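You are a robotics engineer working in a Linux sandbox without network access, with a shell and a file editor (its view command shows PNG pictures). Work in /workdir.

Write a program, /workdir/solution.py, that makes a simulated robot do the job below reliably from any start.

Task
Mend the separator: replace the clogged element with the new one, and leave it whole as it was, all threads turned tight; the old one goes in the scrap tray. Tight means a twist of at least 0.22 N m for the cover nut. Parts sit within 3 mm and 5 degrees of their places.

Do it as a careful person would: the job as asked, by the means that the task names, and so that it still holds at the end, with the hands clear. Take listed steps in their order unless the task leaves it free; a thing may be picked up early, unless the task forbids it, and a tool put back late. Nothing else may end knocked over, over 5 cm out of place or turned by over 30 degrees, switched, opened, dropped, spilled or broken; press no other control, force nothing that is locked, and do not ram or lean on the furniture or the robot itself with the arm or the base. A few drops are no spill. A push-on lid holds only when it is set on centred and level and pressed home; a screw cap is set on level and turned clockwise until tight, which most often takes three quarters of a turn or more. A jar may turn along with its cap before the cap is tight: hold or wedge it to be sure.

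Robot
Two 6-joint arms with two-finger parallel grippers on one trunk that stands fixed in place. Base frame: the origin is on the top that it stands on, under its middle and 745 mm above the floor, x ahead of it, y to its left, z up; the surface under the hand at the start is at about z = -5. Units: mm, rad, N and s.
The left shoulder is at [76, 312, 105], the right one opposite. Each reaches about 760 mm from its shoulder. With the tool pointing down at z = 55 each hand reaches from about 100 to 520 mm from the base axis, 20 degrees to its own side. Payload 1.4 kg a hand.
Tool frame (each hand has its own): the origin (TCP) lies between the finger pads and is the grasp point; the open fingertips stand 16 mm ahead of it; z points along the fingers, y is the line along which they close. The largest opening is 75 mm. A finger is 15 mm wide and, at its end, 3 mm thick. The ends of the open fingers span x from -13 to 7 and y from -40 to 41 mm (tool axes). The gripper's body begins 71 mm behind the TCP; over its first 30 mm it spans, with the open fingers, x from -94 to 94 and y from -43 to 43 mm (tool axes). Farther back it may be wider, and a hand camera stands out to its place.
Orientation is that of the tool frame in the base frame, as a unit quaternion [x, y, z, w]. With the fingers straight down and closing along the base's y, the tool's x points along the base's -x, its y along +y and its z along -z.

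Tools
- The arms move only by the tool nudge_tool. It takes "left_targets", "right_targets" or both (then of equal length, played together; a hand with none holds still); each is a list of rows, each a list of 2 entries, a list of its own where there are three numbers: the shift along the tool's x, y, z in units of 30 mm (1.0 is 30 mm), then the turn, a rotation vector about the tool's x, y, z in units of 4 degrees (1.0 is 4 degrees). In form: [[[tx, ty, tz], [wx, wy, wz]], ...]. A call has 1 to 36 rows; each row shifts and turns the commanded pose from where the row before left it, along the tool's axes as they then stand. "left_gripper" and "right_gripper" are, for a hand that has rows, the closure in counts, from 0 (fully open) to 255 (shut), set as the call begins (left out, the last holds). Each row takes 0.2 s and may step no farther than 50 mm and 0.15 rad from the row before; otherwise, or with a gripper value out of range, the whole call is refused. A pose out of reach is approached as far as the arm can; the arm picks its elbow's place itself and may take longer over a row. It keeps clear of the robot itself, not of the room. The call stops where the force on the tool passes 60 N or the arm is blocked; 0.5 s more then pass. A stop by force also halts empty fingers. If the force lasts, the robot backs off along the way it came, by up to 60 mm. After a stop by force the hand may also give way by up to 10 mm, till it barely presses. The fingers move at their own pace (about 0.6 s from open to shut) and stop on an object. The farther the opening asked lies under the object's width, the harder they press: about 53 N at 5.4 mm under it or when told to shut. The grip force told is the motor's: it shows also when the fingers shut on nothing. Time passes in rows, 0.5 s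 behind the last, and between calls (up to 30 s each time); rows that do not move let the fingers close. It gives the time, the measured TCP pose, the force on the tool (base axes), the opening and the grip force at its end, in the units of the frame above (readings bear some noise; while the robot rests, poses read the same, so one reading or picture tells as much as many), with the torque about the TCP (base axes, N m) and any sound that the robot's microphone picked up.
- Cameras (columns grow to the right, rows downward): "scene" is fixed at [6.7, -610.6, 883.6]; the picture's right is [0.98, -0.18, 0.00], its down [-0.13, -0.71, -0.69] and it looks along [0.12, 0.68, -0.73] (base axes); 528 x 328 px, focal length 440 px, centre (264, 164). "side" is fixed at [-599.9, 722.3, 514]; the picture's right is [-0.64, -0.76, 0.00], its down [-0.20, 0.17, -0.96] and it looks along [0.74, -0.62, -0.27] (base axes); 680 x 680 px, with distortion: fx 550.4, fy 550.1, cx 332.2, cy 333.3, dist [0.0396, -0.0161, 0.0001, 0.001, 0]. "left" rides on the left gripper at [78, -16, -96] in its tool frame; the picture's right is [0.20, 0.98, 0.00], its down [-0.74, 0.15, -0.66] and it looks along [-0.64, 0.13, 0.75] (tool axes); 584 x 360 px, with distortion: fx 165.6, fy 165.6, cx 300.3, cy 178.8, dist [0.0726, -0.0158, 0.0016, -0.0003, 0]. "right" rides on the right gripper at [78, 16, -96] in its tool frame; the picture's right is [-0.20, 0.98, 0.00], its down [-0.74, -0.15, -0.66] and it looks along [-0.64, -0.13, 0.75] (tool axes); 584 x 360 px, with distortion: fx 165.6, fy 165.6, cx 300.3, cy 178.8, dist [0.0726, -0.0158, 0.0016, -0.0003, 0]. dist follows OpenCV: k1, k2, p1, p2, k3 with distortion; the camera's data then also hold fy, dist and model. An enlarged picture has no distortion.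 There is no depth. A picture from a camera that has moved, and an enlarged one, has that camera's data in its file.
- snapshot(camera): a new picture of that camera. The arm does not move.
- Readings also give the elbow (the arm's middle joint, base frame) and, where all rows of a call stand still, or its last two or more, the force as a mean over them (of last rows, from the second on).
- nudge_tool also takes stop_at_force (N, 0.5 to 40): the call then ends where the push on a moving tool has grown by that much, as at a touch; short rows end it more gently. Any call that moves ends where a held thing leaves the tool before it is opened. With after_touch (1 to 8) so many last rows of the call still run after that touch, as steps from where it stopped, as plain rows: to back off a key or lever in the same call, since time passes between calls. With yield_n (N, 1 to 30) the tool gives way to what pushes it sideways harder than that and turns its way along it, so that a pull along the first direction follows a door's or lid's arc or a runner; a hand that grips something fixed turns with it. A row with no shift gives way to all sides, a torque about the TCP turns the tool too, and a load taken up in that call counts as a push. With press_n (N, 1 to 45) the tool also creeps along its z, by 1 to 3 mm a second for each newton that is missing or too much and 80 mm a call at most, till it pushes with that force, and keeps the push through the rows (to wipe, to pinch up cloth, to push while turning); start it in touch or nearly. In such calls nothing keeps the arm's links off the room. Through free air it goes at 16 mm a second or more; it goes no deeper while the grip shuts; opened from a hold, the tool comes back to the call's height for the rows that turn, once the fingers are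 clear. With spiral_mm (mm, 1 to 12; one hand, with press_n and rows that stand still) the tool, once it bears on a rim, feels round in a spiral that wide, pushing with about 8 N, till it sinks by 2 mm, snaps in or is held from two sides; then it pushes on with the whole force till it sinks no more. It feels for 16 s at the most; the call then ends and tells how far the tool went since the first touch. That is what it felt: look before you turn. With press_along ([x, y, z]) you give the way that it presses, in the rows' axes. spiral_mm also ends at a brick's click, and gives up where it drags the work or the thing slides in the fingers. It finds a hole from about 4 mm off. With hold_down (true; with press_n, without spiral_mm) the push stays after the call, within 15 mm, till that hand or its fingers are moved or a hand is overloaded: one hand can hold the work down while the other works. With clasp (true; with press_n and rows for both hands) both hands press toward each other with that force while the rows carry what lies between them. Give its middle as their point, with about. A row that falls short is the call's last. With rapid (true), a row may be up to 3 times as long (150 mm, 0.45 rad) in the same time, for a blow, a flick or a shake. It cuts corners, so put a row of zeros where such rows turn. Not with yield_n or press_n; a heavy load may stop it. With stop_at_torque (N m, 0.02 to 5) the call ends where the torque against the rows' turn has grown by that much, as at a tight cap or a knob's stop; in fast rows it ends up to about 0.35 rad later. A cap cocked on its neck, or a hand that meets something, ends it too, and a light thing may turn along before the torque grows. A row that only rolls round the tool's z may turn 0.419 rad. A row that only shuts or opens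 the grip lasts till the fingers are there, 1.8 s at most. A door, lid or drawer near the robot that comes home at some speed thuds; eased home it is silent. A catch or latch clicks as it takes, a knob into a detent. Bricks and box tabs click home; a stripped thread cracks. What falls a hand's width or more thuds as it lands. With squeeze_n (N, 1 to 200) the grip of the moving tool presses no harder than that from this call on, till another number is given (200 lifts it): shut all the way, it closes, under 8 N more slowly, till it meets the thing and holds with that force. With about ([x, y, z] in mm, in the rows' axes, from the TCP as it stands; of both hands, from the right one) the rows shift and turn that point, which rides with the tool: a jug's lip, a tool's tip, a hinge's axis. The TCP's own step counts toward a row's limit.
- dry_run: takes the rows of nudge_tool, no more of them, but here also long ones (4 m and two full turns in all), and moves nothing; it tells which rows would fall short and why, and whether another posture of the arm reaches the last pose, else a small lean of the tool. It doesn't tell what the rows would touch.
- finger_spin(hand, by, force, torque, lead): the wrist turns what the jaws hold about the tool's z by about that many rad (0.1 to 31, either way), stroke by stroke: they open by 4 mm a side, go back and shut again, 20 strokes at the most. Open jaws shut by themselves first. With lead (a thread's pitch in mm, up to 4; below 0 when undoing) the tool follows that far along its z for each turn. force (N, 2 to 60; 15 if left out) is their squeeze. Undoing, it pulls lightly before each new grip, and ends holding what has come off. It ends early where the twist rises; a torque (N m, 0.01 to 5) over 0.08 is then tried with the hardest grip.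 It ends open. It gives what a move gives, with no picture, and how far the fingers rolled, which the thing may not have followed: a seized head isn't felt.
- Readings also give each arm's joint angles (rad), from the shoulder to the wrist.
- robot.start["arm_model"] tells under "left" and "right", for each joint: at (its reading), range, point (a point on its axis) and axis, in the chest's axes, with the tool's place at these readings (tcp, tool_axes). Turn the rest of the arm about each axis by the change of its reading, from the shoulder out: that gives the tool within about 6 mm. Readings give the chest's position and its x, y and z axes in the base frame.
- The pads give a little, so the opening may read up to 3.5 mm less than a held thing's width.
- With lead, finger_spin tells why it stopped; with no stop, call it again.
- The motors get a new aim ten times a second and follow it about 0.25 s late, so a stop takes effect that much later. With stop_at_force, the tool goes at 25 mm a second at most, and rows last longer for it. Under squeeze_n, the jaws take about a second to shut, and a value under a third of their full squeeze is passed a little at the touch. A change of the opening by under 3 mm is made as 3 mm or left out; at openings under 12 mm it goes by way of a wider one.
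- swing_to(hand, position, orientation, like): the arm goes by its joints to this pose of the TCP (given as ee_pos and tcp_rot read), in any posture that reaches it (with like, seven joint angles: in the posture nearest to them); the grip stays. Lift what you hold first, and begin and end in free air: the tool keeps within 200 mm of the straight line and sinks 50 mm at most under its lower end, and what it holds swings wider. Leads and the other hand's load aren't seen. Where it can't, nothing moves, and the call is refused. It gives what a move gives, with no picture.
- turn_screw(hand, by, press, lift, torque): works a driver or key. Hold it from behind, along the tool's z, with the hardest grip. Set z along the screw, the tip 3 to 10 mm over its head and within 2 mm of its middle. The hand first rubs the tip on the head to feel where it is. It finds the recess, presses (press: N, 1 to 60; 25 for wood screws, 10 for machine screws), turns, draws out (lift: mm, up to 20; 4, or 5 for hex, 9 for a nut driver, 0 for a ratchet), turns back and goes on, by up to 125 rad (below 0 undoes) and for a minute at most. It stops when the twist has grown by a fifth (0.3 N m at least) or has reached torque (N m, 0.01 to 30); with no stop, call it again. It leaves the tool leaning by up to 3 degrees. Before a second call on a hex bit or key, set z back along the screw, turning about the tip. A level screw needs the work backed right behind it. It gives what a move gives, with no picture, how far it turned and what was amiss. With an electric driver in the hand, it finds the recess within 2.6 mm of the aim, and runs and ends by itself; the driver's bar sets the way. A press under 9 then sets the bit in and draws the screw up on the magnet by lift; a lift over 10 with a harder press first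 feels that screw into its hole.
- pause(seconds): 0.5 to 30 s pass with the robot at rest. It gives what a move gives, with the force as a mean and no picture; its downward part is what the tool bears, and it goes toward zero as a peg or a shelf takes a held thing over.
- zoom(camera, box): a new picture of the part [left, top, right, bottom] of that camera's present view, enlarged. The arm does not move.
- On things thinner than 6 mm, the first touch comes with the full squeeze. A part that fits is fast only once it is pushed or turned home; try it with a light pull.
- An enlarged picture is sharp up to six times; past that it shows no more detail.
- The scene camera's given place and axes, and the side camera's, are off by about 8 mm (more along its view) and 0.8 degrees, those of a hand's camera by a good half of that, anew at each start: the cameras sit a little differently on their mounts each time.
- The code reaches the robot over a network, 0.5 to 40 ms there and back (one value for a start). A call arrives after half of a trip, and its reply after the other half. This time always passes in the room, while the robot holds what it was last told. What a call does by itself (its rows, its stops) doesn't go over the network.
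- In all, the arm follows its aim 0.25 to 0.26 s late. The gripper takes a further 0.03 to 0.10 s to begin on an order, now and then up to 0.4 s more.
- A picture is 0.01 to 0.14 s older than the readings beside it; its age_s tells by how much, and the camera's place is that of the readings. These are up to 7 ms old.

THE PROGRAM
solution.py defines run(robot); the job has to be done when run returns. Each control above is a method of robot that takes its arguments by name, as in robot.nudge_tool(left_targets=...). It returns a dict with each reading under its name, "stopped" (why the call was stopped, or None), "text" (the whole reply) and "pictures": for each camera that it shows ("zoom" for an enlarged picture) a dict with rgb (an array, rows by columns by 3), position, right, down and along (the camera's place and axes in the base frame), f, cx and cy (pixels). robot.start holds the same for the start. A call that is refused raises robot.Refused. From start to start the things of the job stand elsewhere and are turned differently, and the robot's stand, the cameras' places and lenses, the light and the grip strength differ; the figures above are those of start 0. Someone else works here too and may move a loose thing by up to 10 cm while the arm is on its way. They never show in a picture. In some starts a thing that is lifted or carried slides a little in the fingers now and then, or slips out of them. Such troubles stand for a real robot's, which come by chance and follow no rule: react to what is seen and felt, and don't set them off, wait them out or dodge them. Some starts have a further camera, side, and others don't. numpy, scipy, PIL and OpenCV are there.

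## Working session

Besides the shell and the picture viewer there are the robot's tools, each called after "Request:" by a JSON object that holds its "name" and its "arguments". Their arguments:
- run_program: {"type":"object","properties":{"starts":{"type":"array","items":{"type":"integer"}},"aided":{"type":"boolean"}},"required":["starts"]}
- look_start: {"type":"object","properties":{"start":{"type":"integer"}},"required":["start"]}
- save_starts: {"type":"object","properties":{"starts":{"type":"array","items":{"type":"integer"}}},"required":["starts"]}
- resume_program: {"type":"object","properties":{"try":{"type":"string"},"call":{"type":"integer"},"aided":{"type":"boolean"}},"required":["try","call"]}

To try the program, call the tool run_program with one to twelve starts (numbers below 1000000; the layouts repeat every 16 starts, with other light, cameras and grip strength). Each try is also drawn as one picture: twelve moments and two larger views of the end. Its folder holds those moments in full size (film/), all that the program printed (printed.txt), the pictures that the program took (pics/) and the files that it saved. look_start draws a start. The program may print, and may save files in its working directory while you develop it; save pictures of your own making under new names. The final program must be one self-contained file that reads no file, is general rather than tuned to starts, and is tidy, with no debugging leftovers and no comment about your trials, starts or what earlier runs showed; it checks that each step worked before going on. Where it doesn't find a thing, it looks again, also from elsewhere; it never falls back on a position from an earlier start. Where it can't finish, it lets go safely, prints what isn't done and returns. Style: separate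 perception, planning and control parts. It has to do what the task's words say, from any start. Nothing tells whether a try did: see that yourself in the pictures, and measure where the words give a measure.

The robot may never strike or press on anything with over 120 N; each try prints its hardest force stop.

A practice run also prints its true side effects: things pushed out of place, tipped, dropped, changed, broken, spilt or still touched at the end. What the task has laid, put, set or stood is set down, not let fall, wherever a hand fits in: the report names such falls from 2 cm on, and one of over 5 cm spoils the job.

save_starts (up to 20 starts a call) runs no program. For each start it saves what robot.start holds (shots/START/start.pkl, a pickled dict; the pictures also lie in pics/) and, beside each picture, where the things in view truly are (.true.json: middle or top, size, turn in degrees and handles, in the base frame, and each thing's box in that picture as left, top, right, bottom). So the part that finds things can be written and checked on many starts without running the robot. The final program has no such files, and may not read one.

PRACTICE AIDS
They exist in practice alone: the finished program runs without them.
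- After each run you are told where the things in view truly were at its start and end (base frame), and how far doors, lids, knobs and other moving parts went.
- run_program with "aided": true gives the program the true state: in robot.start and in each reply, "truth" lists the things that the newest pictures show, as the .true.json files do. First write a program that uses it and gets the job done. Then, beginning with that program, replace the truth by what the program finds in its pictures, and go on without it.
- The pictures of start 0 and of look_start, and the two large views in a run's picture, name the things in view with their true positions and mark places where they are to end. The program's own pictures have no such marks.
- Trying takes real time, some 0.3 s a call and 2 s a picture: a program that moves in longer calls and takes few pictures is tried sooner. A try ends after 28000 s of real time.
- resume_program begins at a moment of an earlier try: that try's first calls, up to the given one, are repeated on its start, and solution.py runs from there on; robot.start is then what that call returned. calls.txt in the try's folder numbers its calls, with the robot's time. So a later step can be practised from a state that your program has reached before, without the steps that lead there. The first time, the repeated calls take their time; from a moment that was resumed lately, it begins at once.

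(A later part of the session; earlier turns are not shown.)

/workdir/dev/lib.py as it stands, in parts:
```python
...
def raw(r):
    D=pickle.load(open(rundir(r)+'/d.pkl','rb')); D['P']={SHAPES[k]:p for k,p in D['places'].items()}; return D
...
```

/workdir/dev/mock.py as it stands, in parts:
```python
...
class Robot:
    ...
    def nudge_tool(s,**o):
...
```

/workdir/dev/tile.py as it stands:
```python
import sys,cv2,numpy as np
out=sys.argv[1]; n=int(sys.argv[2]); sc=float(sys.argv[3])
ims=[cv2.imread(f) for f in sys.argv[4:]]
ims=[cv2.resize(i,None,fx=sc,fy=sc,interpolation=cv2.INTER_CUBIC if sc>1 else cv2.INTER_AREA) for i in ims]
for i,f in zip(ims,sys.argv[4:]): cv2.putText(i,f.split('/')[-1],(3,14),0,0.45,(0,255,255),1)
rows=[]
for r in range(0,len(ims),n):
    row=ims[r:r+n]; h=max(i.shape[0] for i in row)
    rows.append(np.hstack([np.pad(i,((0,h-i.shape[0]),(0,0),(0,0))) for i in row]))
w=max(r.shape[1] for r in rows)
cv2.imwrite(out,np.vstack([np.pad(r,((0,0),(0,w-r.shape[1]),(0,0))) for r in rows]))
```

```bash
cd /workdir && cat mk.sh dev/dbg.py dev/mock.py dev/e12.py dev/e11.py dev/st.py; cat dev/lib.py | head -80
```

```text
cd /workdir; cat parts/*.py ${1:+dev/dbg.py dev/$1.py} > solution.py; python -m py_compile solution.py
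import pickle,time,os,traceback
np.set_printoptions(precision=2,suppress=True,linewidth=170)
def pe(e): return np.r_[np.degrees(e[:6]),e[6:9],np.degrees(e[9:])]
def p6(T): s=six_of(T); return np.r_[s[:3],np.degrees(s[3:])].round(1)
LOG=[];VIEWS=[];NOTE=open('note.txt','w');CALLS=[0]
def note(*a): print(*a,file=NOTE,flush=True)
_command,_look=Arm.command,Arm.look
def command(self,control,aim,**o):
    CALLS[0]+=1; T=self.target; import sys; f=sys._getframe(1); names=[]
    while f and len(names)<7: names.append(f.f_code.co_name); f=f.f_back
    try: _command(self,control,aim,**o)
    except Trouble as e: note('STOP',CALLS[0],self.reply['clock'],str(e)[:90],names); raise
    finally: LOG.append(dict(hand=self.hand,aim=aim,target=T,who=names,call=CALLS[0],payload=self.payload,trend=self.trend.copy(),droop=self.droop.copy(),tool=self.tool,r={k:v for k,v in self.reply.items() if k!='pictures'}))
def look(self,points=None):
    CALLS[0]+=1; v=_look(self,points); v.truth=TRUTH[0]; watch(); v.hand=self.hand; v.log=len(LOG)-1; v.index=len(VIEWS)
    VIEWS.append(dict({k:x for k,x in v.__dict__.items() if k not in('edge_maps','covered','rgb','smooth')},png=cv2.imencode('.jpg',v.rgb,[cv2.IMWRITE_JPEG_QUALITY,93,cv2.IMWRITE_JPEG_SAMPLING_FACTOR,cv2.IMWRITE_JPEG_SAMPLING_FACTOR_444])[1])); return v
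Arm.command,Arm.look=command,look
def dump(cell,**more):
    V=VIEWS; import resource; note("rss",resource.getrusage(0).ru_maxrss//1024,"cpu",time.process_time())
    pickle.dump(dict(fits=FITS,log=LOG,views=V,errors={a.hand:a.kinematics.errors for a in (cell.arm,cell.idle)},mounts={a.hand:a.kinematics.given_mount for a in (cell.arm,cell.idle)},places={s.name:p for s,p in cell.scene.places.items()},**more),open('d.pkl','wb'))
SHAPES={s.name:s for s in (NEW,OLD,COVER,NUT,BASE,TRAY,LEAFLET)}
def save_state(cell,name):
    pickle.dump(dict(call=CALLS[0],held=cell.handler.held and cell.handler.held.name,grip=cell.handler.grip,part=cell.part.name,thread=cell.scene.thread,table=cell.planner.known_table,arms=[(a.kinematics.errors,a.kinematics.given_mount,{k:v for k,v in a.__dict__.items() if k in('aim','wanted','led','droop','trend','payload')},dict(a.lens,rgb=np.zeros(a.lens['rgb'].shape[:2]+(0,)))) for a in (cell.arm,cell.idle)],places={s.name:p for s,p in cell.scene.places.items()}),open(name+'.state','wb')); note('STATE',name,'call',CALLS[0],max(a.reply['clock'] for a in (cell.arm,cell.idle)))
def load_state(robot,path,cls):
    S=pickle.load(open(path,'rb')); robot.start['pictures']={h:s[3] for h,s in zip(('right','left'),S['arms'])}; cell=cls(robot); CALLS[0]=S['call']
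    for a,s in zip((cell.arm,cell.idle),S['arms']):
        a.kinematics.given_mount=s[1]; a.kinematics.set_errors(s[0]); a.__dict__.update(s[2])
    cell.scene.places={SHAPES[k]:p for k,p in S['places'].items()}; cell.handler.held=SHAPES.get(S.get("held")); cell.handler.grip=S.get("grip"); cell.part=SHAPES[S.get("part","filter cover")]; cell.scene.thread=S.get("thread","loose"); cell.planner.known_table=S.get("table",cell.planner.known_table); return cell
_fit=fit; FITS=[]
def fit(shape,guess,views,doubt,others=()):
    s=_fit(shape,guess,views,doubt,others); FITS.append(dict(shape=shape.name if shape in SHAPES.values() else shape.__dict__,guess=guess,views=[v.index for v in views],cams=[v.camera for v in views],covered=[np.packbits(v.covered) for v in views[:3]],doubt=doubt,others=[(o.name,p) for o,p in others],place=s.place,score=s.score))
    r=CELL[0].arm.reply; B=CELL[0].scene.places.get(BASE,np.eye(4))
    note(len(FITS)-1,shape.name[:7],''.join(v.hand[0] for v in views[:3]),(s.place-B)[:3,3].round(1),np.degrees(s.place[:2,2]).round(1),'d',(s.place-guess)[:3,3].round(1),'s%.2f'%s.score,r.get('right_gripper_width'),r.get('clock')); return s
CELL=[]; _init=Job.__init__
TRUTH=[None]; LAST={}
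def watch():
    for t in [t for t in TRUTH[0] or [] if t['name'] in SHAPES and 'centre' in t]:
        p=np.array(t['centre'])
        if t['name'] not in LAST or length(p-LAST[t['name']])>8 and not (CELL[0].handler.held and CELL[0].handler.held.name==t['name']): note('TRUE',t['name'],LAST.get(t['name']),p,'tilt',t.get('tilt'),CELL[0].arm.reply['clock'])
        LAST[t['name']]=p
def init(self,robot):
    zoom=robot.zoom
    def z(**o):
        r=zoom(**o); T=r.get('truth'); TRUTH[0]=T.get('things') if isinstance(T,dict) else T; return r
    robot.zoom=z; _init(self,robot); CELL[:]=[self]
Job.__init__=init
_perform,_recover,_tinit=Job.perform,Job.recover,Trouble.__init__
def perform(self,action,part): note('STEP',action,part.name); save_state(self,'c%d'%CALLS[0]); _perform(self,action,part)
def recover(self): note('RECOVER'); save_state(self,'c%d'%CALLS[0]); _recover(self)
def tinit(self,*a): note('TROUBLE',str(a[0])[:150],'call',CALLS[0],[f.name for f in traceback.extract_stack()[-8:-1]]); _tinit(self,*a)
Job.perform,Job.recover,Trouble.__init__=perform,recover,tinit
_run=run
def run(robot):
    try: _run(robot)
    finally: dump(CELL[0])
def resumed(path,first=lambda job:None):
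    def run(robot):
        job=load_state(robot,'/workdir/runs/'+path+'.state',Job)
        try: first(job); job.work(); job.handler.abandon(); print(job.undone())
        finally: dump(job)
    return run

_may=Arm.may_reach
def may_reach(self,tool): CALLS[0]+=1; return _may(self,tool)
Arm.may_reach=may_reach
"""planning check with a perfect robot: mock.py MODE SEED [layouts]; MODE nominal|moved|cover|new|old|nut90|nut50|nut180"""
import lib,traceback
from lib import *
class Robot:
    class Refused(Exception): pass
    def __init__(s,n):
        s.start=pickle.load(open(f'/workdir/shots/{n}/start.pkl','rb')); s.r={k:v for k,v in s.start.items() if k!='pictures'}; s.r['stopped']=None; s.T={h:read_pose(s.start,h) for h in SIDE}; s.t=0; s.calls=0; s.dry=0
    def rep(s):
        s.calls+=1
        for h,T in s.T.items(): s.r[h+'_ee_pos']=T[:3,3].copy(); s.r[h+'_tcp_rot']=Rotation.from_matrix(T[:3,:3]).as_quat()
        return dict(s.r)
    def nudge_tool(s,**o):
        s.r['stopped']=None
        for h in SIDE:
            for t,w in o.get(h+'_targets',[]): s.T[h]=s.T[h]@small_pose(np.r_[np.array(t)*30,np.radians(w)*4]); s.t+=.2
            if h+'_gripper' in o:
                g=o[h+'_gripper']; s.r[h+'_gripper_width']=75*(1-g/255) if g<255 else min((length(apply(p,GRIPS[k].height*UP)-s.job.arm.tool[:3,3]),GRIPS[k].width) for k,p in s.job.scene.places.items() if k in GRIPS)[1]
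        s.t+=.5; s.r['right_ft_torque']=[0,0,.7]
        if 'stop_at_torque' in o and s.job.scene.height(NUT)<155.5: s.r['stopped']='torque'
        return s.rep()
    def swing_to(s,hand,position,orientation,like=None): s.T[hand]=pose(position,Rotation.from_quat(orientation).as_matrix()); return s.rep()
    def dry_run(s,**o): s.dry+=1; return {'text':''}
def layout(n):
    T={t['name']:t for f in glob.glob(f'/workdir/shots/{n}/pics/*.true.json') for t in json.load(open(f))['things']}
    P={SHAPES[k]:true_pose(t) for k,t in T.items() if k in SHAPES}; P[BASE]=raised(P[COVER],-43); P[OLD]=P[COVER].copy(); P[NUT]=raised(P[BASE],156); return P
def make(n,seed=0):
    R=Robot(n); c=R.job=Job(R); rng=np.random.default_rng(seed*100+n)
    c.raise_arms(); c.arm.sweep(np.array(SURVEY[-1]))
    if seed: c.arm.kinematics.set_errors(np.r_[np.radians(rng.normal(size=6)*[0,.7,.7,2,2,2]),np.zeros(8)])
    sh=pose(np.r_[rng.normal(size=2)*6*(seed>0),0]); c.scene.places={k:sh@p for k,p in layout(n).items()}
    c.observer.sight=lambda shape,guess,doubt,by_stud:guess.copy(); c.observer.locate=lambda shape:True; c.arm.look=lambda p=None:1
    def lower(goal,guided=False): c.arm.line(c.handler.tool_for(goal)); return True
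    c.handler.lower=lower
    return R,c,rng
def displace(c,rng,shape,tilt,dist):
    S=c.scene; ob=c.planner.space(without=[shape]).obstacles
    while True:
        p=shape.resting(np.r_[S.places[shape][:2,3],S.table]+rng.uniform(*dist)*around(rng.uniform(0,7)),tilt,rng.uniform(0,7))
        if ob.distance(apply(p,np.vstack(shape.hulls))).min()>6 and p[0,3]>-60: S.places[shape]=p; return p
MODES=dict(nominal=None,moved=(NEW,0,(50,100)),cover=(COVER,90,(40,150)),new=(NEW,90,(40,150)),old=(OLD,90,(100,200)),nut90=(NUT,90,(0,150)),nut50=(NUT,50,(0,150)),nut180=(NUT,180,(0,150)))
def trial(a):
    mode,n,seed=a; R,c,rng=make(n,seed); t=time.process_time(); out=[f'{n}/{seed}']; S=c.scene; H=c.handler; M=MODES[mode]
    lift=H.lift; let=H.let_go
    def desc(shape):
        T=c.arm.tool; sp=c.planner.space(GRIPS[shape].opening,without=S.stack()+[shape]); q=c.arm.angles
        return '%d/%d c%d j%.2f'%(np.degrees(np.arctan2(-T[2,0],-T[2,2])),np.degrees(wrap(heading_of(T)-bearing(T[:3,3]-arm_base('right')))),max(-99,min(99,sp.clearance(q,False))),sp.joint_room(q))
    H.lift=lambda shape,rise:(out.append('| '+shape.name[:3]+' '+desc(shape)),lift(shape,rise))
    H.let_go=lambda g:(out.append('> '+desc(H.held)),let(g))
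    try:
        if M:
            for part in (NUT,COVER): S.places[part]=c.planner.parking(part)
            for part in (OLD,NEW,COVER,NUT):
                if part is M[0]: break
                S.places[part]=S.home(part)
            p=displace(c,rng,*M); out.append('%s ax%d v%d/%d'%(p[:2,3].round(),np.degrees(wrap(bearing(p[:3,2])-bearing(p[:3,3]-arm_base('right')))),len(c.observer.look_round(M[0].middle(p),140+M[0].size,4)),len(c.observer.look_round(M[0].middle(p),20+M[0].size,3))))
        for _ in range(4 if M else 9):
            step=next_step(S)
            if step is None or M and S.is_home(M[0]): break
            c.perform(*step)
        else: out.append('LOOP')
    except Trouble as e: out.append('TROUBLE '+str(e)+' '+'/'.join(f.name for f in traceback.extract_tb(e.__traceback__)[2:]))
    return ' '.join(out)+' t%d cpu%.0f'%(R.t,time.process_time()-t)
if __name__=='__main__':
    from multiprocessing import Pool
    for r in Pool(2).imap(trial,[(sys.argv[1],n,int(s)) for s in sys.argv[2].split(',') for n in (map(int,sys.argv[3:]) if sys.argv[3:] else range(16))]): print(r)
# sabotage: drops parts after the lift
PLAN=[]; RNG=[]
_lift=Handler.lift
def lift(self,shape,rise):
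    arm=self.arm
    if not RNG:
        RNG.append(np.random.default_rng(int(abs(sum(arm.robot.start['right_ee_pos']))*10)))
        opts=OPTS; PLAN.extend(opts[i] for i in RNG[0].choice(len(opts),COUNT,replace=False,p=np.array(PROB)/sum(PROB))); note('TROUBLE PLAN',[(s.name,b) for s,b in PLAN])
    key=(shape,bool(self.scene.at_stud(self.scene.places[shape]))); _lift(self,shape,rise)
    if key in PLAN:
        PLAN.remove(key); sp=self.space(); T0=arm.target; rng=RNG[0]
        for k in range(300):
            d=around(rng.uniform(0,7)); T=pose(T0[:3,3]+(20*d if key[1] else 0),rot(np.cross(UP,d)*(0 if key[1] else 1.2 if shape is NUT else .75)*(1-k/400))@T0[:3,:3])
            if all(sp.clearance(arm.kinematics.true.inverse(x))>6 for x in steps_between(T0,T,10,.1)): break
        note('TROUBLE DROP',shape.name,k); arm.line(T); arm.open(75); arm.shut(20); self.regard()
Handler.lift=lift
OPTS=[(NUT,True),(NEW,False),(COVER,False),(NUT,False)]; PROB=[1,3,2,1]; COUNT=2
run=resumed('025_start309/c452')
_next=next_step
def next_step(scene): 
    s=_next(scene); return None if s[1] is NUT else s
from lib import *
import mock
def load_job(path):
    n=int(path.split('start')[1].split('/')[0]); R=mock.Robot(n%16); c=R.job=Job(R); S=pickle.load(open('/workdir/runs/'+path+'.state','rb'))
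    for a,s in zip((c.arm,c.idle),S['arms']): a.kinematics.given_mount=s[1]; a.kinematics.set_errors(s[0]); a.__dict__.update(s[2])
    c.scene.places={SHAPES[k]:p for k,p in S['places'].items()}; c.planner.known_table=S['table']; return c
def describe(p,shape):
    m=shape.middle(p); d=m-arm_base('right'); return '%s r%d tilt%d ax%d'%(m.round(),length(d[:2]),np.degrees(tilt_of(p)),np.degrees(wrap(bearing(p[:3,2])-bearing(d))))
import os; os.environ["OMP_NUM_THREADS"]=os.environ["OPENBLAS_NUM_THREADS"]="1"
import glob,pickle,sys,time,json,os
_src=''.join(open(f).read() for f in sorted(glob.glob('/workdir/parts/*.py')))
open('/tmp/_all.py','w').write(_src)
exec(compile(_src,'/tmp/_all.py','exec'))
np.set_printoptions(precision=2,suppress=True,linewidth=170)
def tile(ims,n,out,sc=1):
    ims=[cv2.resize(i,None,fx=sc,fy=sc,interpolation=cv2.INTER_AREA) for i in ims]; rows=[]
    for r in range(0,len(ims),n):
        row=ims[r:r+n]; h=max(i.shape[0] for i in row)
        rows.append(np.hstack([np.pad(i,((0,h-i.shape[0]),(0,0),(0,0))) for i in row]))
    w=max(r.shape[1] for r in rows)
    cv2.imwrite(out,np.vstack([np.pad(r,((0,0),(0,w-r.shape[1]),(0,0))) for r in rows])[:,:,::-1])
def pe(e): return np.r_[np.degrees(e[:6]),e[6:9],np.degrees(e[9:])]
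def mkview(d):
    v=View.__new__(View); v.__dict__.update(d); v.edge_maps={}; v.light=np.percentile(v.rgb[::8,::8,1],75)+4.0; v.smooth=cv2.GaussianBlur(256*v.rgb.astype(np.uint16),(0,0),.8); v.shade=.5*float(v.rgb.mean())+5; return v
def load(n):
    D=pickle.load(open(f'/workdir/data/d{n}.pkl','rb'))
    D['survey']=[mkview(v) for v in D['survey']]; D['fingers']=[mkview(v) for v in D['fingers']]; D['close']=[(mkview(a),mkview(b)) for a,b in D['close']]
    D['k']=Kinematics('right',D['start'])
    if os.path.exists(f'/workdir/data/e{n}.npy'):
        D['k'].set_errors(np.r_[np.load(f'/workdir/data/e{n}.npy'),0,0][:14])
        for v in D['survey']+D['fingers']+[v for p in D['close'] for v in p]: v.locate(D['k'])
    return D
SETS=[0,2,9,12,13,14,15]

def draw(v,items,im=None,sc=1,**kw):
    im=cv2.resize(v.rgb,None,fx=sc,fy=sc,interpolation=cv2.INTER_CUBIC) if im is None else im
    for sh,P in items:
        _,px,n,seen=trace(sh,P[None],v,**kw)
        for p in px[seen]: cv2.circle(im,tuple(np.int32(((p+.5)*sc-.5)*16)),14,(0,255,255),-1,cv2.LINE_AA,4)
    return im
def true_pose(t): return pose([*t['centre'][:2],t['foot_top_z'][0]],rot(np.radians(t['yaw'])*UP))
SHAPES={s.name:s for s in (NEW,OLD,COVER,NUT,BASE,TRAY,LEAFLET)}
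def p6(T): s=six_of(T); return np.r_[s[:3],np.degrees(s[3:])].round(1)
def rundir(r=None):
    return sorted(glob.glob(f'/workdir/runs/{r or ""}*'),key=os.path.getmtime)[-1]
def loadrun(r=None):
    D=pickle.load(open(rundir(r)+'/d.pkl','rb')); V=[]
    for d in D['views']:
        d['rgb']=cv2.imdecode(d.pop('png'),1); v=mkview(d); v.covered=v.hand_mask(); V.append(v)
    D['views']=V; D['P']={SHAPES[k]:p for k,p in D['places'].items()}; return D
def upright(v,im=None):
    im=v.rgb if im is None else im; u=v.project(v.eye+v.camera[:3,:3]@v.rays([v.size/2])[0]*100+UP)[0]-v.size/2
    return np.ascontiguousarray(np.rot90(im,int(np.round(np.arctan2(u[0],-u[1])/(np.pi/2)))%4))
def showlog(D,t0,t1):
    B=D['P'][BASE]
    for l in D['log']:
        r=l['r']
        if l['hand']=='right' and t0<=r['clock']<=t1:
            T=l['target']; w=[n for n in l['who'] if n not in('send','follow')]
            print(r['clock'],'/'.join(w[:2]),(T-B)[:3,3].round(1),'miss',(l['tool']-T)[:3,3].round(1),'dr',np.degrees(l['droop']).round(1),r['right_ft_torque'][2],r['right_gripper_width'],(r['stopped'] or '')[:60])
def shape_of(f): return SHAPES[f['shape']] if isinstance(f['shape'],str) else Shape(**f['shape'])
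def fitviews(D,i):
    f=D['fits'][i]; out=[]
    for n,(j,cam) in enumerate(zip(f['views'],f['cams'])):
        v=D['views'][j]; v.shift(cam@inv(v.camera)); out.append(v)
        if n<3: v.covered=np.unpackbits(f['covered'][n])[:v.covered.size].reshape(v.covered.shape)>0
    return out
def showfits(D,ids,sc=1,n=4,out='/workdir/v/a.png',guess=False):
    ims=[]
    for i in ids:
        f=D['fits'][i]
        for v in fitviews(D,i)[:3]:
            im=upright(v,draw(v,[(shape_of(f),f['guess' if guess else 'place'])],sc=sc,others=[(SHAPES[a],p) for a,p in f['others']])); cv2.putText(im,str(i),(3,15),0,.5,(255,255,0)); ims.append(im)
    tile(ims,n,out)
def truth_of(v,name):
    t=[t for t in (v.truth or []) if t['name']==name]
    return t[0] if t else None
def showerr(D,name,i0=0,i1=999):
    B=D['P'][BASE][:3,3]; T0=next(truth_of(v,'filter cover') for v in D['views'] if truth_of(v,'filter cover')); TB=np.r_[T0['centre'][:2],T0['foot_top_z'][0]-43]
    for i,f in enumerate(D['fits']):
        if f['shape']==name and i0<=i<=i1 and len(f['views'])==1:
            v=D['views'][f['views'][0]]; t=truth_of(v,name); R=rot(-heading_of(v.tool)*UP); m=apply(f['place'],SHAPES[name].height/2*UP)-B
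            print(i,D['log'][v.log]['r']['clock'],'est',(R@m).round(1),'tilt',np.degrees(R@f['place'][:3,2])[:2].round(1),'true',t and (R@(t['centre']-TB)).round(1),t and t['tilt'],'s%.2f'%f['score'],'lean%d'%np.degrees(np.arccos(-v.tool[2,2])))
def raw(r):
    D=pickle.load(open(rundir(r)+'/d.pkl','rb')); D['P']={SHAPES[k]:p for k,p in D['places'].items()}; return D
def track(D,name,t0=0,t1=1e9,eps=1.5):
    last=None; rows=[(l['r']['clock'],l['call'],l['r'].get('truth'),l['who']) for l in D['log']]+[(D['log'][v['log']]['r']['clock']+.01,'view',v['truth'],[]) for v in D['views']]
    for c,k,T,who in sorted(rows,key=lambda r:r[0]):
```

```bash
cd /workdir && sed -n 80,200p dev/lib.py; for s in 401 407; do ls runs/027_start$s/pics/*.png | xargs -n1 basename | sed 's/_zoom.png//' | tr '\n' ' '; echo; done; awk '{printf "%s:%s:%s ", $1,$2,substr($4,1,2)}' runs/027_start407/calls.txt | tr ' ' '\n' | awk -F: '$2>340 && $2<390' | tr '\n' ' '; ls runs/027_start407/film
```

```text
    for c,k,T,who in sorted(rows,key=lambda r:r[0]):
        T=T.get('things') if isinstance(T,dict) else T
        for t in T or []:
            if t['name']==name and t0<=c<=t1 and 'centre' in t:
                x=np.r_[t['centre'],t['tilt']]
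                if last is None or length(x-last)>eps: print(c,k,x,'/'.join(who[2:5])); last=x
def showcalls(D,c0,c1):
    B=D['P'][BASE]
    for l in D['log']:
        r=l['r']
        if l['hand']=='right' and c0<=l['call']<=c1:
            T=l['target']; w=[n for n in l['who'] if n not in('send','follow')]
            print(l['call'],r['clock'],'/'.join(w[:2]),(T-B)[:3,3].round(1),'miss',(l['tool']-T)[:3,3].round(1),'F',np.round(r['right_wrist_force']),r['right_gripper_width'],(r['stopped'] or '')[:30])
000_left.png 000_right.png 000_scene.png 000_side.png 009 012 015 017 020 023 026 029 031 034 036 039 041 044 048 049 052 053 056 057 059 060 063 064 066 067 070 071 076 089 114 139 165 172 177 190 205 208 229 239 242 244 246 248 252 256 262 266 270 272 277 283 288 290 293 296 299 302 304 306 309 311 313 316 318 322 325 327 329 332 337 339 341 343 347 349 352 356 359 365 368 372 377 382 385 390 396 399 401 403 405 407 410 412 414 417 419 422 424 426 429 431 433 435 437 440 442 446 449 452 455 458 462 465 467 470 474 477 482 485 488 491 495 497 499 501 503 505 507 509 513 515 518 520 522 525 529 533 537 539 543 545 547 550 557 560 563 568 571 573 578 584 588 593 597 600 603 606 608 610 613 615 618 620 622 625 627 629 631 633 635 638 641 643 645 648 651 654 656 661 663 667 670 672 674 677 679 683 688 693 697 699 701 704 706 708 711 714 716 718 720 723 725 728 730 733 736 738 742 745 748 751 753 757 
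000_left.png 000_right.png 000_scene.png 000_side.png 009 012 015 017 020 023 026 029 031 034 036 039 041 044 047 048 050 051 054 055 057 058 062 063 065 066 070 071 076 089 117 148 154 159 164 178 193 195 219 231 234 240 243 245 249 251 253 260 265 270 273 278 285 287 291 294 296 299 316 318 342 347 361 362 377 379 392 396 406 411 418 424 431 452 456 460 464 468 470 472 474 476 479 482 484 486 490 494 497 500 502 504 507 510 513 515 518 522 528 533 537 541 544 548 551 554 556 559 562 565 571 575 579 584 587 589 592 594 596 598 603 606 612 615 619 622 626 628 631 636 639 641 644 648 
138:340.7:nu 139:341.4:nu 140:342.2:nu 141:342.9:nu 142:343.6:nu 143:344.3:nu 144:345.0:nu 145:345.8:nu 146:346.5:nu 147:347.6:nu 148:348.9:nu 149:348.9:zo 150:350.6:dr 151:350.7:dr 152:350.7:dr 153:350.7:dr 154:350.8:dr 155:350.8:dr 156:350.8:dr 157:350.8:dr 158:350.8:dr 159:350.9:dr 160:351.8:nu 161:354.2:nu 162:358.9:nu 163:359.6:nu 164:359.6:zo 165:361.2:nu 166:361.2:zo 167:362.1:nu 168:362.8:nu 169:363.6:nu 170:364.3:nu 171:365.0:nu 172:365.7:nu 173:368.0:nu 174:368.9:nu 175:369.7:nu 176:370.5:nu 177:371.2:nu 178:372.0:nu 179:372.7:nu 180:373.4:nu 181:374.2:nu 182:374.9:nu 183:375.6:nu 184:376.3:nu 185:377.0:nu 186:377.8:nu 187:378.5:nu 188:379.2:nu 189:379.2:zo 190:379.6:dr 191:380.9:nu 192:382.2:nu 193:384.6:nu 194:385.3:nu 195:386.6:nu 196:387.8:nu 197:388.5:nu 00_0s.png
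01_43s.png
02_72s.png
03_165s.png
04_207s.png
05_291s.png
06_363s.png
07_509s.png
08_646s.png
09_900s.png
10_1074s.png
11_1245s.png
```

```bash
cd /workdir && cp solution.py good_v6.py && cp -r parts parts_v6
cat > solution.py <<'E'
def run(robot):
    s=robot.start
    print({k:v for k,v in s.items() if k.startswith('right') or k in('clock','stopped','sound')}); print(s['text'][-300:])
    for i in range(10):
        r=robot.snapshot(camera='scene'); T=r['truth']; T=T.get('things') if isinstance(T,dict) else T
        print([(t.get('centre'),t.get('tilt'),t.get('yaw')) for t in T if t['name']=='filter cover'])
        robot.pause(seconds=0.5 if i<5 else 2)
E
```

```text
(no output)
```

Request:
{"name": "resume_program", "arguments": {"try": "027_start401", "call": 198, "aided": true}}

```text
start 401: the program ran to its end; ended at 462 s after 20 calls; force stops 0; side effects: none; picture: runs/028_start401/film.png
truly, at the start (base frame, mm): new element middle [37.0, -106.0, 33.0], turned 125.0 degrees; filter cover middle [181.0, 64.0, 91.0], turned -90.0 degrees; cover nut middle [181.0, 64.0, 159.0], turned -90.0 degrees; clogged element middle [181.0, 64.0, 76.0], turned -90.0 degrees; scrap top [212.0, -176.0, -4.0], turned -90.0 degrees; scrap tray middle [212.0, -176.0, 9.0], turned -90.0 degrees; leaflet middle [456.0, 87.0, 124.0], turned -85.0 degrees; click torque wrench handle middle [793.0, -343.0, 287.0], turned to -0.0 degrees (shut 0.0, open 8.0)
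truly, at the end (base frame, mm): new element middle [37.0, -106.0, 33.0], turned 125.0 degrees; filter cover middle [140.0, 530.0, 34.0], turned 23.0 degrees; cover nut middle [414.0, -255.0, 4.0], turned -100.0 degrees; clogged element middle [181.0, 64.0, 76.0], turned -90.0 degrees; scrap top [212.0, -176.0, -4.0], turned -90.0 degrees; leaflet middle [456.0, 87.0, 124.0], turned -85.0 degrees
truly, parts that move: click torque wrench handle turns from 0 (shut) to 8 (open) degrees: -0 at the start, -0 to -0 on the way, -0 at the end; torque wrench head turns from -1 (shut) to 4 (open) degrees: 0 at the start, 0 to 0 on the way, 0 at the end
{'stopped': 'stopped in row 7 (right hand): the held thing left the tool; the commanded pose is now the measured one', 'clock': 443.8, 'right_ee_pos': [200.5, 247.9, 203.2], 'right_tcp_rot': [-0.438, 0.723, 0.277, 0.456], 'right_wrist_force': [-0.6, -1.7, -0.7], 'right_ft_torque': [0.05, 0.02, 0.03], 'right_gripper_width': 0.0, 'right_grasp_force': 25.3, 'right_joint angles': [1.388, 0.389, 0.0, 1.428, 0.216, 1.838, 0.133], 'right_elbow': [82.0, -181.9, 349.0], "right joints allow a turn about the tool's z of": [1.92, -2.094]}
[82.0, -181.9, 349.0]
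right joints allow a turn about the tool's z of: [1.92, -2.094]
chest position: [-0.1, 0.2, 105.1]
chest axes: [[1.0, 0.0, 0.0], [0.0, 1.0, 0.0], [0.0, 0.0, 1.0]]
heard: thud
stopped in row 7 (right hand): the held thing left the tool; the commanded pose is now the measured one
[([140.0, 530.0, 34.0], 90, 23.0)]
[([140.0, 530.0, 34.0], 90, 23.0)]
[([140.0, 530.0, 34.0], 90, 23.0)]
[([140.0, 530.0, 34.0], 90, 23.0)]
[([140.0, 530.0, 34.0], 90, 23.0)]
[([140.0, 530.0, 34.0], 90, 23.0)]
[([140.0, 530.0, 34.0], 90, 23.0)]
[([140.0, 530.0, 34.0], 90, 23.0)]
[([140.0, 530.0, 34.0], 90, 23.0)]
[([140.0, 530.0, 34.0], 90, 23.0)]
```

```bash
cd /workdir/dev && cat > t70.py <<'E'
from lib import *
for r in ('021_start112','021_start115','022_start111','023_start210','025_start306'):
    D=raw(r); L=[l for l in D['log'] if l['hand']=='right']
    for i,l in enumerate(L):
        if 'left the tool' in (l['r']['stopped'] or ''):
            print('==',r)
            for m in L[i-3:i+2]:
                x=m['r']; print(x['clock'],'/'.join([n for n in m['who'] if n not in('send','follow')][:4]),m['tool'][:3,3].round(),'z',m['tool'][:3,2].round(2),x['right_gripper_width'],x['right_grasp_force'])
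            t=l['r']['clock']
            for name in ('filter cover','cover nut','new element','clogged element'):
                rows=[(D['log'][v['log']]['r']['clock'],[ (q['centre'],q['tilt']) for q in (v.get('truth') or []) if q['name']==name and 'centre' in q]) for v in D['views']]
                a=[x for x in rows if x[0]<t and x[1]][-1:]; b=[x for x in rows if x[0]>=t and x[1]][:1]; print(name,a,b)
E
python t70.py; cd ..; python dev/tile.py v/a.png 2 1 runs/027_start401/pics/{205,208,229,239}_zoom.png runs/027_start407/pics/{195,219}_zoom.png
```

```text
== 021_start112
537.2 settle/take/fit_cover/run [268.  47. 109.] z [ 0.59  0.58 -0.56] 60.4 0.1
537.9 settle/take/fit_cover/run [267.  48. 110.] z [ 0.59  0.58 -0.56] 60.4 0.1
540.4 shut/take/fit_cover/run [267.  48. 110.] z [ 0.58  0.58 -0.56] 35.0 31.6
542.8 glide/lift/take/fit_cover [273.  56. 131.] z [ 0.6   0.61 -0.51] 0.0 4.7
filter cover [(534.2, [([282.0, 55.0, 51.0], 0)])] []
cover nut [(534.2, [([407.0, -77.0, 7.0], 0)])] []
new element [(534.2, [([127.0, 112.0, 79.0], 0)])] []
clogged element [(534.2, [([190.0, -118.0, 40.0], 0)])] []
== 021_start115
578.4 glide/lift/take/fit_cover [ 234. -342.  124.] z [ 0.44 -0.6  -0.67] 33.7 33.8
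579.1 glide/lift/take/fit_cover [ 232. -343.  133.] z [ 0.43 -0.6  -0.67] 33.7 33.6
579.9 glide/lift/take/fit_cover [ 234. -343.  142.] z [ 0.44 -0.6  -0.67] 33.7 33.9
582.9 sweep/travel/go/carry [ 251. -318.  166.] z [ 0.52 -0.51 -0.68] 0.0 39.8
filter cover [(579.9, [([224.0, -340.0, 88.0], 0)])] []
cover nut [(579.9, [([373.0, -66.0, 6.0], 0)])] []
new element [(579.9, [([191.0, 119.0, 78.0], 0)])] []
clogged element [(579.9, [([208.0, -118.0, 39.0], 0)])] []
== 022_start111
469.9 glide/lift/take/move [177. -66. 122.] z [ 0.27  0.49 -0.83] 57.0 16.6
470.7 glide/lift/take/move [176. -66. 135.] z [ 0.28  0.5  -0.82] 57.0 16.6
471.4 glide/lift/take/move [176. -65. 144.] z [ 0.27  0.49 -0.83] 57.0 16.3
473.2 glide/lift/take/move [177. -65. 157.] z [ 0.27  0.49 -0.83] 39.2 0.1
473.9 relax/release/free_hand/recover [177. -65. 157.] z [ 0.27  0.49 -0.83] 27.0 0.1
filter cover [(462.3, [([190.0, 155.0, 47.0], 0)])] [(483.0, [([190.0, 155.0, 47.0], 0)])]
cover nut [(462.3, [([385.0, -131.0, 3.0], 0)])] [(483.0, [([385.0, -131.0, 3.0], 0)])]
new element [(462.3, [([65.0, -135.0, 32.0], 0)])] [(483.0, [([65.0, -135.0, 32.0], 0)])]
clogged element [(462.3, [([180.0, -66.0, 75.0], 0)])] [(483.0, [([180.0, -66.0, 75.0], 0)])]
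== 023_start210
925.4 line/settle/approach/unscrew [ 228. -195.  179.] z [ 0.55  0.33 -0.76] 57.9 0.1
927.5 regrip/unscrew/move/perform [ 228. -193.  180.] z [ 0.6  -0.24 -0.77] 57.9 0.1
929.7 shut/grasp/regrip/unscrew [ 228. -193.  180.] z [ 0.6  -0.24 -0.77] 37.8 49.9
933.5 swing/unscrew/move/perform [ 235. -174.  195.] z [ 0.17  0.71 -0.68] 0.0 16.9
934.8 open/free_hand/recover/recover [ 235. -178.  193.] z [ 0.18  0.7  -0.69] 74.9 0.0
filter cover [(923.3, [([239.0, -194.0, 98.0], 5)])] [(941.6, [([240.0, -194.0, 98.0], 6)])]
cover nut [(923.3, [([236.0, -196.0, 167.0], 0)])] [(941.6, [([236.0, -196.0, 167.0], 1)])]
new element [(923.3, [([237.0, -195.0, 78.0], 0)])] [(941.6, [([237.0, -195.0, 78.0], 0)])]
clogged element [(923.3, [([426.0, -350.0, 39.0], 0)])] [(941.6, [([426.0, -350.0, 39.0], 0)])]
== 025_start306
1401.6 glide/lift/lift/take [ 185. -437.   37.] z [ 0.08  0.55 -0.83] 57.0 16.0
1402.3 glide/lift/lift/take [ 185. -438.   41.] z [ 0.07  0.55 -0.83] 57.0 16.3
1403.0 glide/lift/lift/take [ 185. -435.   53.] z [ 0.07  0.56 -0.83] 57.8 0.0
1403.5 glide/lift/lift/take [ 185. -436.   56.] z [ 0.08  0.56 -0.83] 52.2 13.2
1404.2 glide/back_off/free_hand/recover [ 185. -435.   56.] z [ 0.08  0.56 -0.83] 52.0 16.7
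filter cover [(1395.6, [([162.0, -22.0, 50.0], 0)])] [(1414.8, [([162.0, -22.0, 50.0], 0)])]
cover nut [(1395.6, [([900.0, -255.0, 6.0], 180)])] [(1414.8, [([900.0, -255.0, 6.0], 180)])]
new element [(1395.6, [([188.0, -418.0, 23.0], 90)])] [(1414.8, [([515.0, -218.0, 106.0], 2)])]
clogged element [(1395.6, [([426.0, -349.0, 39.0], 0)])] [(1414.8, [([426.0, -349.0, 39.0], 0)])]
```

View /workdir/v/a.png

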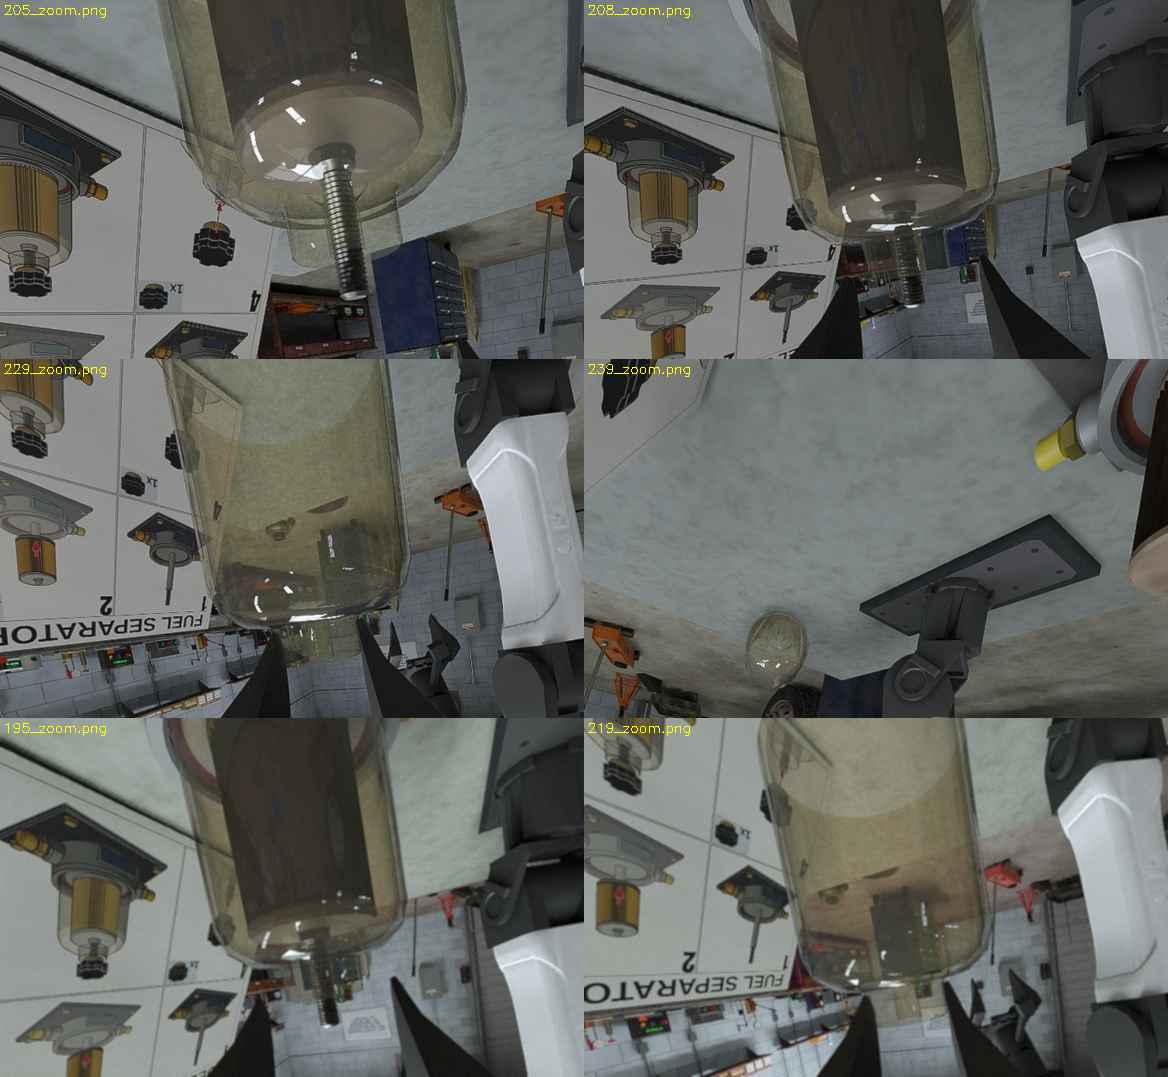

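```bash
cd /workdir/dev && cat > t71.py <<'E'
from lib import *
for d in sorted(glob.glob('/workdir/runs/02[0123]_start*')):
    r=d.split('/')[-1]
    try: D=raw(r)
    except Exception as e: continue
    L=D['log']; out=[]
    held=None
    for i,l in enumerate(L):
        x=l['r']
        if l['hand']!='right': continue
        if l['payload']>0:
            if held is None: held=[l['payload'],x['clock'],[],[]]; out.append(held)
            held[2].append(x['right_gripper_width']); held[3].append(x['right_grasp_force'])
        else: held=None
    print(r,' | '.join('%s w%.1f-%.1f f%d-%d'%({.03:'N',.08:'E',.18:'C'}.get(h[0],h[0]),min(h[2]),max(h[2]),min(h[3]),max(h[3])) for h in out if h[0]==.18 or min(h[3])<.7*max(h[3]) or np.ptp(h[2])>1.2))
E
python t71.py
```

```text
021_start100 C w34.6-35.0 f31-34 | C w35.0-35.4 f30-34
021_start102 C w34.8-34.8 f29-30 | C w35.6-35.6 f29-30
021_start104 C w33.8-33.8 f34-35
021_start107 C w35.1-35.1 f33-34 | C w34.9-34.9 f32-34
021_start108 C w34.6-34.6 f33-34
021_start110 C w34.8-35.4 f27-31
021_start111 C w34.8-34.8 f32-34 | C w34.4-34.8 f31-33
021_start112 C w33.7-33.7 f31-32 | C w0.0-0.0 f4-4
021_start114 C w35.1-35.1 f32-33
021_start115 C w33.7-35.1 f29-34 | C w0.0-33.7 f33-39
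022_start101 C w34.6-34.6 f51-53 | C w34.0-34.0 f52-53
022_start103 C w35.1-35.1 f46-47 | C w35.4-35.4 f46-47
022_start104 C w33.5-33.5 f45-46 | C w33.8-33.8 f45-47
022_start105 C w34.8-34.8 f45-46 | C w34.0-34.0 f45-46
022_start106 C w34.5-34.5 f47-48 | C w34.0-34.3 f47-49
022_start108 C w34.9-35.3 f44-45 | C w33.8-34.2 f44-46
022_start109 C w35.0-35.2 f46-47 | C w35.4-35.6 f44-45
022_start110 C w35.1-35.1 f52-53 | C w35.1-35.1 f52-53
022_start111 C w34.4-34.4 f44-45 | E w39.2-57.0 f0-16 | C w34.0-34.0 f44-45
022_start112 C w33.7-33.7 f52-53 | C w34.6-35.0 f52-53
022_start115 C w35.1-35.1 f43-44 | C w35.1-35.1 f43-45
023_start208 C w33.7-33.7 f52-53 | C w35.2-35.2 f52-53
023_start209 C w35.3-35.3 f44-45 | C w35.1-35.1 f46-48
023_start210 C w34.9-34.9 f47-48 | C w34.9-34.9 f47-49 | C w33.9-33.9 f49-50
023_start211 C w35.3-35.3 f44-45 | C w35.0-35.0 f42-44
023_start212 C w35.3-35.3 f45-46 | C w33.8-33.8 f45-46
023_start217 C w34.2-34.2 f45-46 | C w34.5-34.8 f42-45
023_start219 C w34.7-34.7 f43-45 | C w33.8-34.4 f42-45
023_start220 C w35.3-35.3 f44-45 | C w34.9-35.3 f45-46
023_start221 C w34.6-34.6 f46-47 | C w35.2-35.2 f46-47
023_start222 C w35.0-35.0 f52-53 | C w33.5-33.5 f52-53
```

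```bash
cd /workdir && cat > solution.py <<'E'
import numpy as np
from scipy.spatial.transform import Rotation
def run(robot):
    s=robot.start
    def show(s):
        r=robot.zoom(camera='right',box=[200,110,400,250]); T=r['truth']; T=T.get('things') if isinstance(T,dict) else T
        print(s['clock'],s['right_ee_pos'],s['right_gripper_width'],s['right_grasp_force'],[(t.get('centre'),t.get('tilt'),t.get('yaw')) for t in T if t['name']=='filter cover'],(s.get('stopped') or '')[:50])
    s=robot.pause(seconds=.5); show(s)
    for i in range(3): s=robot.pause(seconds=8); show(s)
    R=Rotation.from_quat(s['right_tcp_rot']).as_matrix(); print(R[:,2])
    for d in ([0,0,1],[0,1,0],[1,0,0]):
        v=R.T@d
        s=robot.nudge_tool(right_targets=[[(k*v).tolist(),[0,0,0]] for k in (.5,1,.5,-.5,-1,-.5)*2]); show(s)
E
```

```text
(no output)
```

Request:
{"name": "resume_program", "arguments": {"try": "027_start407", "call": 189, "aided": true}}

```text
start 407: the program ran to its end; ended at 415 s after 14 calls; force stops 0; side effects: ff cover is still touched; picture: runs/029_start407/film.png
truly, at the start (base frame, mm): new element middle [49.0, -132.0, 39.0], turned -135.0 degrees; filter cover middle [198.0, 85.0, 97.0], turned -95.0 degrees; cover nut middle [198.0, 85.0, 168.0], turned -155.0 degrees; clogged element middle [198.0, 85.0, 82.0], turned -95.0 degrees; scrap top [206.0, -156.0, 2.0], turned -95.0 degrees; leaflet middle [434.0, 96.0, 131.0], turned -93.0 degrees; scrap tray middle [206.0, -156.0, 16.0], turned -95.0 degrees; click torque wrench handle middle [767.0, -380.0, 293.0], turned to -0.0 degrees (shut 0.0, open 8.0)
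truly, at the end (base frame, mm): new element middle [49.0, -132.0, 39.0], turned -135.0 degrees; filter cover middle [196.0, 88.0, 244.0], turned -99.0 degrees; cover nut middle [395.0, -244.0, 10.0], turned -118.0 degrees; clogged element middle [198.0, 85.0, 82.0], turned -95.0 degrees; scrap top [206.0, -156.0, 2.0], turned -95.0 degrees; leaflet middle [434.0, 96.0, 131.0], turned -93.0 degrees; scrap tray middle [206.0, -156.0, 16.0], turned -95.0 degrees
truly, parts that move: click torque wrench handle turns from 0 (shut) to 8 (open) degrees: -0 at the start, -0 to -0 on the way, -0 at the end; torque wrench head turns from -1 (shut) to 4 (open) degrees: 0 at the start, 0 to 0 on the way, 0 at the end
380.2 [193.0, 74.0, 303.8] 35.3 47.5 [([197.0, 86.0, 246.0], 0, -95.0)] 
388.7 [193.0, 74.0, 303.8] 35.3 47.6 [([197.0, 86.0, 246.0], 0, -95.0)] 
397.3 [193.0, 74.0, 303.8] 35.3 47.7 [([197.0, 86.0, 246.0], 0, -95.0)] 
405.8 [193.0, 74.0, 303.8] 35.3 47.6 [([197.0, 86.0, 246.0], 0, -95.0)] 
[ 0.24097284  0.79927261 -0.55054099]
408.7 [193.0, 76.9, 300.0] 35.3 47.7 [([197.0, 88.0, 241.0], 1, -95.0)] 
411.6 [192.3, 74.1, 303.0] 34.8 45.4 [([195.0, 86.0, 245.0], 0, -99.0)] 
414.6 [192.8, 76.9, 302.5] 34.8 45.3 [([196.0, 88.0, 244.0], 0, -99.0)]
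```

Request:
{"name": "resume_program", "arguments": {"try": "027_start401", "call": 195, "aided": true}}

```text
start 401: the program ran to its end; ended at 474 s after 14 calls; force stops 0; side effects: ff cover is still touched; picture: runs/030_start401/film.png
truly, at the start (base frame, mm): new element middle [37.0, -106.0, 33.0], turned 125.0 degrees; filter cover middle [181.0, 64.0, 91.0], turned -90.0 degrees; cover nut middle [181.0, 64.0, 159.0], turned -90.0 degrees; clogged element middle [181.0, 64.0, 76.0], turned -90.0 degrees; scrap top [212.0, -176.0, -4.0], turned -90.0 degrees; scrap tray middle [212.0, -176.0, 9.0], turned -90.0 degrees; leaflet middle [456.0, 87.0, 124.0], turned -85.0 degrees; click torque wrench handle middle [793.0, -343.0, 287.0], turned to -0.0 degrees (shut 0.0, open 8.0)
truly, at the end (base frame, mm): new element middle [37.0, -106.0, 33.0], turned 125.0 degrees; filter cover middle [179.0, 67.0, 239.0], turned -85.0 degrees; cover nut middle [414.0, -255.0, 4.0], turned -100.0 degrees; clogged element middle [181.0, 64.0, 76.0], turned -90.0 degrees; scrap top [212.0, -176.0, -4.0], turned -90.0 degrees; leaflet middle [456.0, 87.0, 124.0], turned -85.0 degrees; scrap tray middle [212.0, -176.0, 9.0], turned -90.0 degrees
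truly, parts that move: click torque wrench handle turns from 0 (shut) to 8 (open) degrees: -0 at the start, -0 to -0 on the way, -0 at the end; torque wrench head turns from -1 (shut) to 4 (open) degrees: 0 at the start, 0 to 0 on the way, 0 at the end
439.2 [178.6, 63.8, 309.2] 35.4 46.2 [([180.0, 63.0, 240.0], 0, -90.0)] 
447.8 [178.6, 63.8, 309.2] 35.4 45.9 [([180.0, 63.0, 240.0], 0, -90.0)] 
456.4 [178.6, 63.8, 309.2] 35.4 46.0 [([180.0, 63.0, 240.0], 0, -90.0)] 
465.0 [178.6, 63.8, 309.2] 35.4 46.2 [([180.0, 63.0, 240.0], 0, -90.0)] 
[ 0.3028912   0.80404127 -0.51163909]
468.0 [178.1, 66.4, 308.2] 35.4 46.2 [([179.0, 65.0, 238.0], 1, -90.0)] 
471.0 [177.6, 66.8, 310.7] 35.1 44.6 [([178.0, 66.0, 240.0], 0, -85.0)] 
474.0 [177.9, 68.3, 310.1] 35.1 44.8 [([179.0, 67.0, 239.0], 0, -85.0)]
```

```bash
cd /workdir && cat > solution.py <<'E'
import numpy as np
from scipy.spatial.transform import Rotation
def run(robot):
    s=robot.start
    def show(s):
        r=robot.zoom(camera='right',box=[250,150,350,212]); T=r['truth']; T=T.get('things') if isinstance(T,dict) else T
        print(s['clock'],s['right_gripper_width'],s['right_grasp_force'],[((np.array(t.get('centre'))-s['right_ee_pos']).round(1).tolist(),t.get('tilt'),t.get('yaw')) for t in T if t['name']=='filter cover'],(s.get('stopped') or '')[:50])
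    s=robot.pause(seconds=.5); show(s)
    R=Rotation.from_quat(s['right_tcp_rot']).as_matrix()
    for i in range(14):
        v=np.array([0,1.,0])
        s=robot.nudge_tool(right_targets=[[(k*v).tolist(),[0,0,0]] for k in (.5,1,.5,-.5,-1,-.5)*4]); show(s)
        if s['stopped']: break
E
```

```text
(no output)
```

Request:
{"name": "resume_program", "arguments": {"try": "027_start407", "call": 189, "aided": true}}

```text
start 407: the program ran to its end; ended at 455 s after 30 calls; force stops 0; side effects: ff cover is still touched; picture: runs/031_start407/film.png
truly, at the start (base frame, mm): new element middle [49.0, -132.0, 39.0], turned -135.0 degrees; filter cover middle [198.0, 85.0, 97.0], turned -95.0 degrees; cover nut middle [198.0, 85.0, 168.0], turned -155.0 degrees; clogged element middle [198.0, 85.0, 82.0], turned -95.0 degrees; scrap top [206.0, -156.0, 2.0], turned -95.0 degrees; leaflet middle [434.0, 96.0, 131.0], turned -93.0 degrees; scrap tray middle [206.0, -156.0, 16.0], turned -95.0 degrees; click torque wrench handle middle [767.0, -380.0, 293.0], turned to -0.0 degrees (shut 0.0, open 8.0)
truly, at the end (base frame, mm): new element middle [49.0, -132.0, 39.0], turned -135.0 degrees; filter cover middle [194.0, 86.0, 243.0], turned -106.0 degrees; cover nut middle [395.0, -244.0, 10.0], turned -118.0 degrees; clogged element middle [198.0, 85.0, 82.0], turned -95.0 degrees; scrap top [206.0, -156.0, 2.0], turned -95.0 degrees; leaflet middle [434.0, 96.0, 131.0], turned -93.0 degrees; scrap tray middle [206.0, -156.0, 16.0], turned -95.0 degrees
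truly, parts that move: click torque wrench handle turns from 0 (shut) to 8 (open) degrees: -0 at the start, -0 to -0 on the way, -0 at the end
380.2 35.3 47.6 [([4.0, 11.8, -57.7], 0, -95.0)] 
385.5 34.8 45.1 [([1.8, 10.7, -59.3], 1, -99.0)] 
390.9 34.8 45.7 [([1.9, 10.5, -58.3], 1, -99.0)] 
396.2 34.8 44.9 [([1.4, 10.4, -58.3], 1, -99.0)] 
401.5 34.8 45.6 [([2.0, 10.9, -57.9], 1, -99.0)] 
406.9 34.8 45.2 [([1.8, 10.6, -58.9], 1, -100.0)] 
412.2 34.6 43.0 [([2.5, 11.0, -58.6], 0, -103.0)] 
417.5 34.6 43.2 [([2.0, 9.9, -58.7], 0, -103.0)] 
422.9 34.3 40.4 [([1.5, 9.9, -58.8], 0, -106.0)] 
428.2 34.3 40.9 [([1.6, 10.4, -58.5], 1, -106.0)] 
433.5 34.3 40.3 [([1.6, 10.1, -59.2], 0, -106.0)] 
438.9 34.3 40.9 [([1.5, 10.4, -58.7], 0, -106.0)] 
444.2 34.3 40.4 [([1.4, 10.9, -58.2], 0, -106.0)] 
449.5 34.3 40.2 [([2.4, 10.6, -59.1], 0, -106.0)] 
454.9 34.3 41.4 [([1.6, 10.2, -58.5], 0, -106.0)]
```

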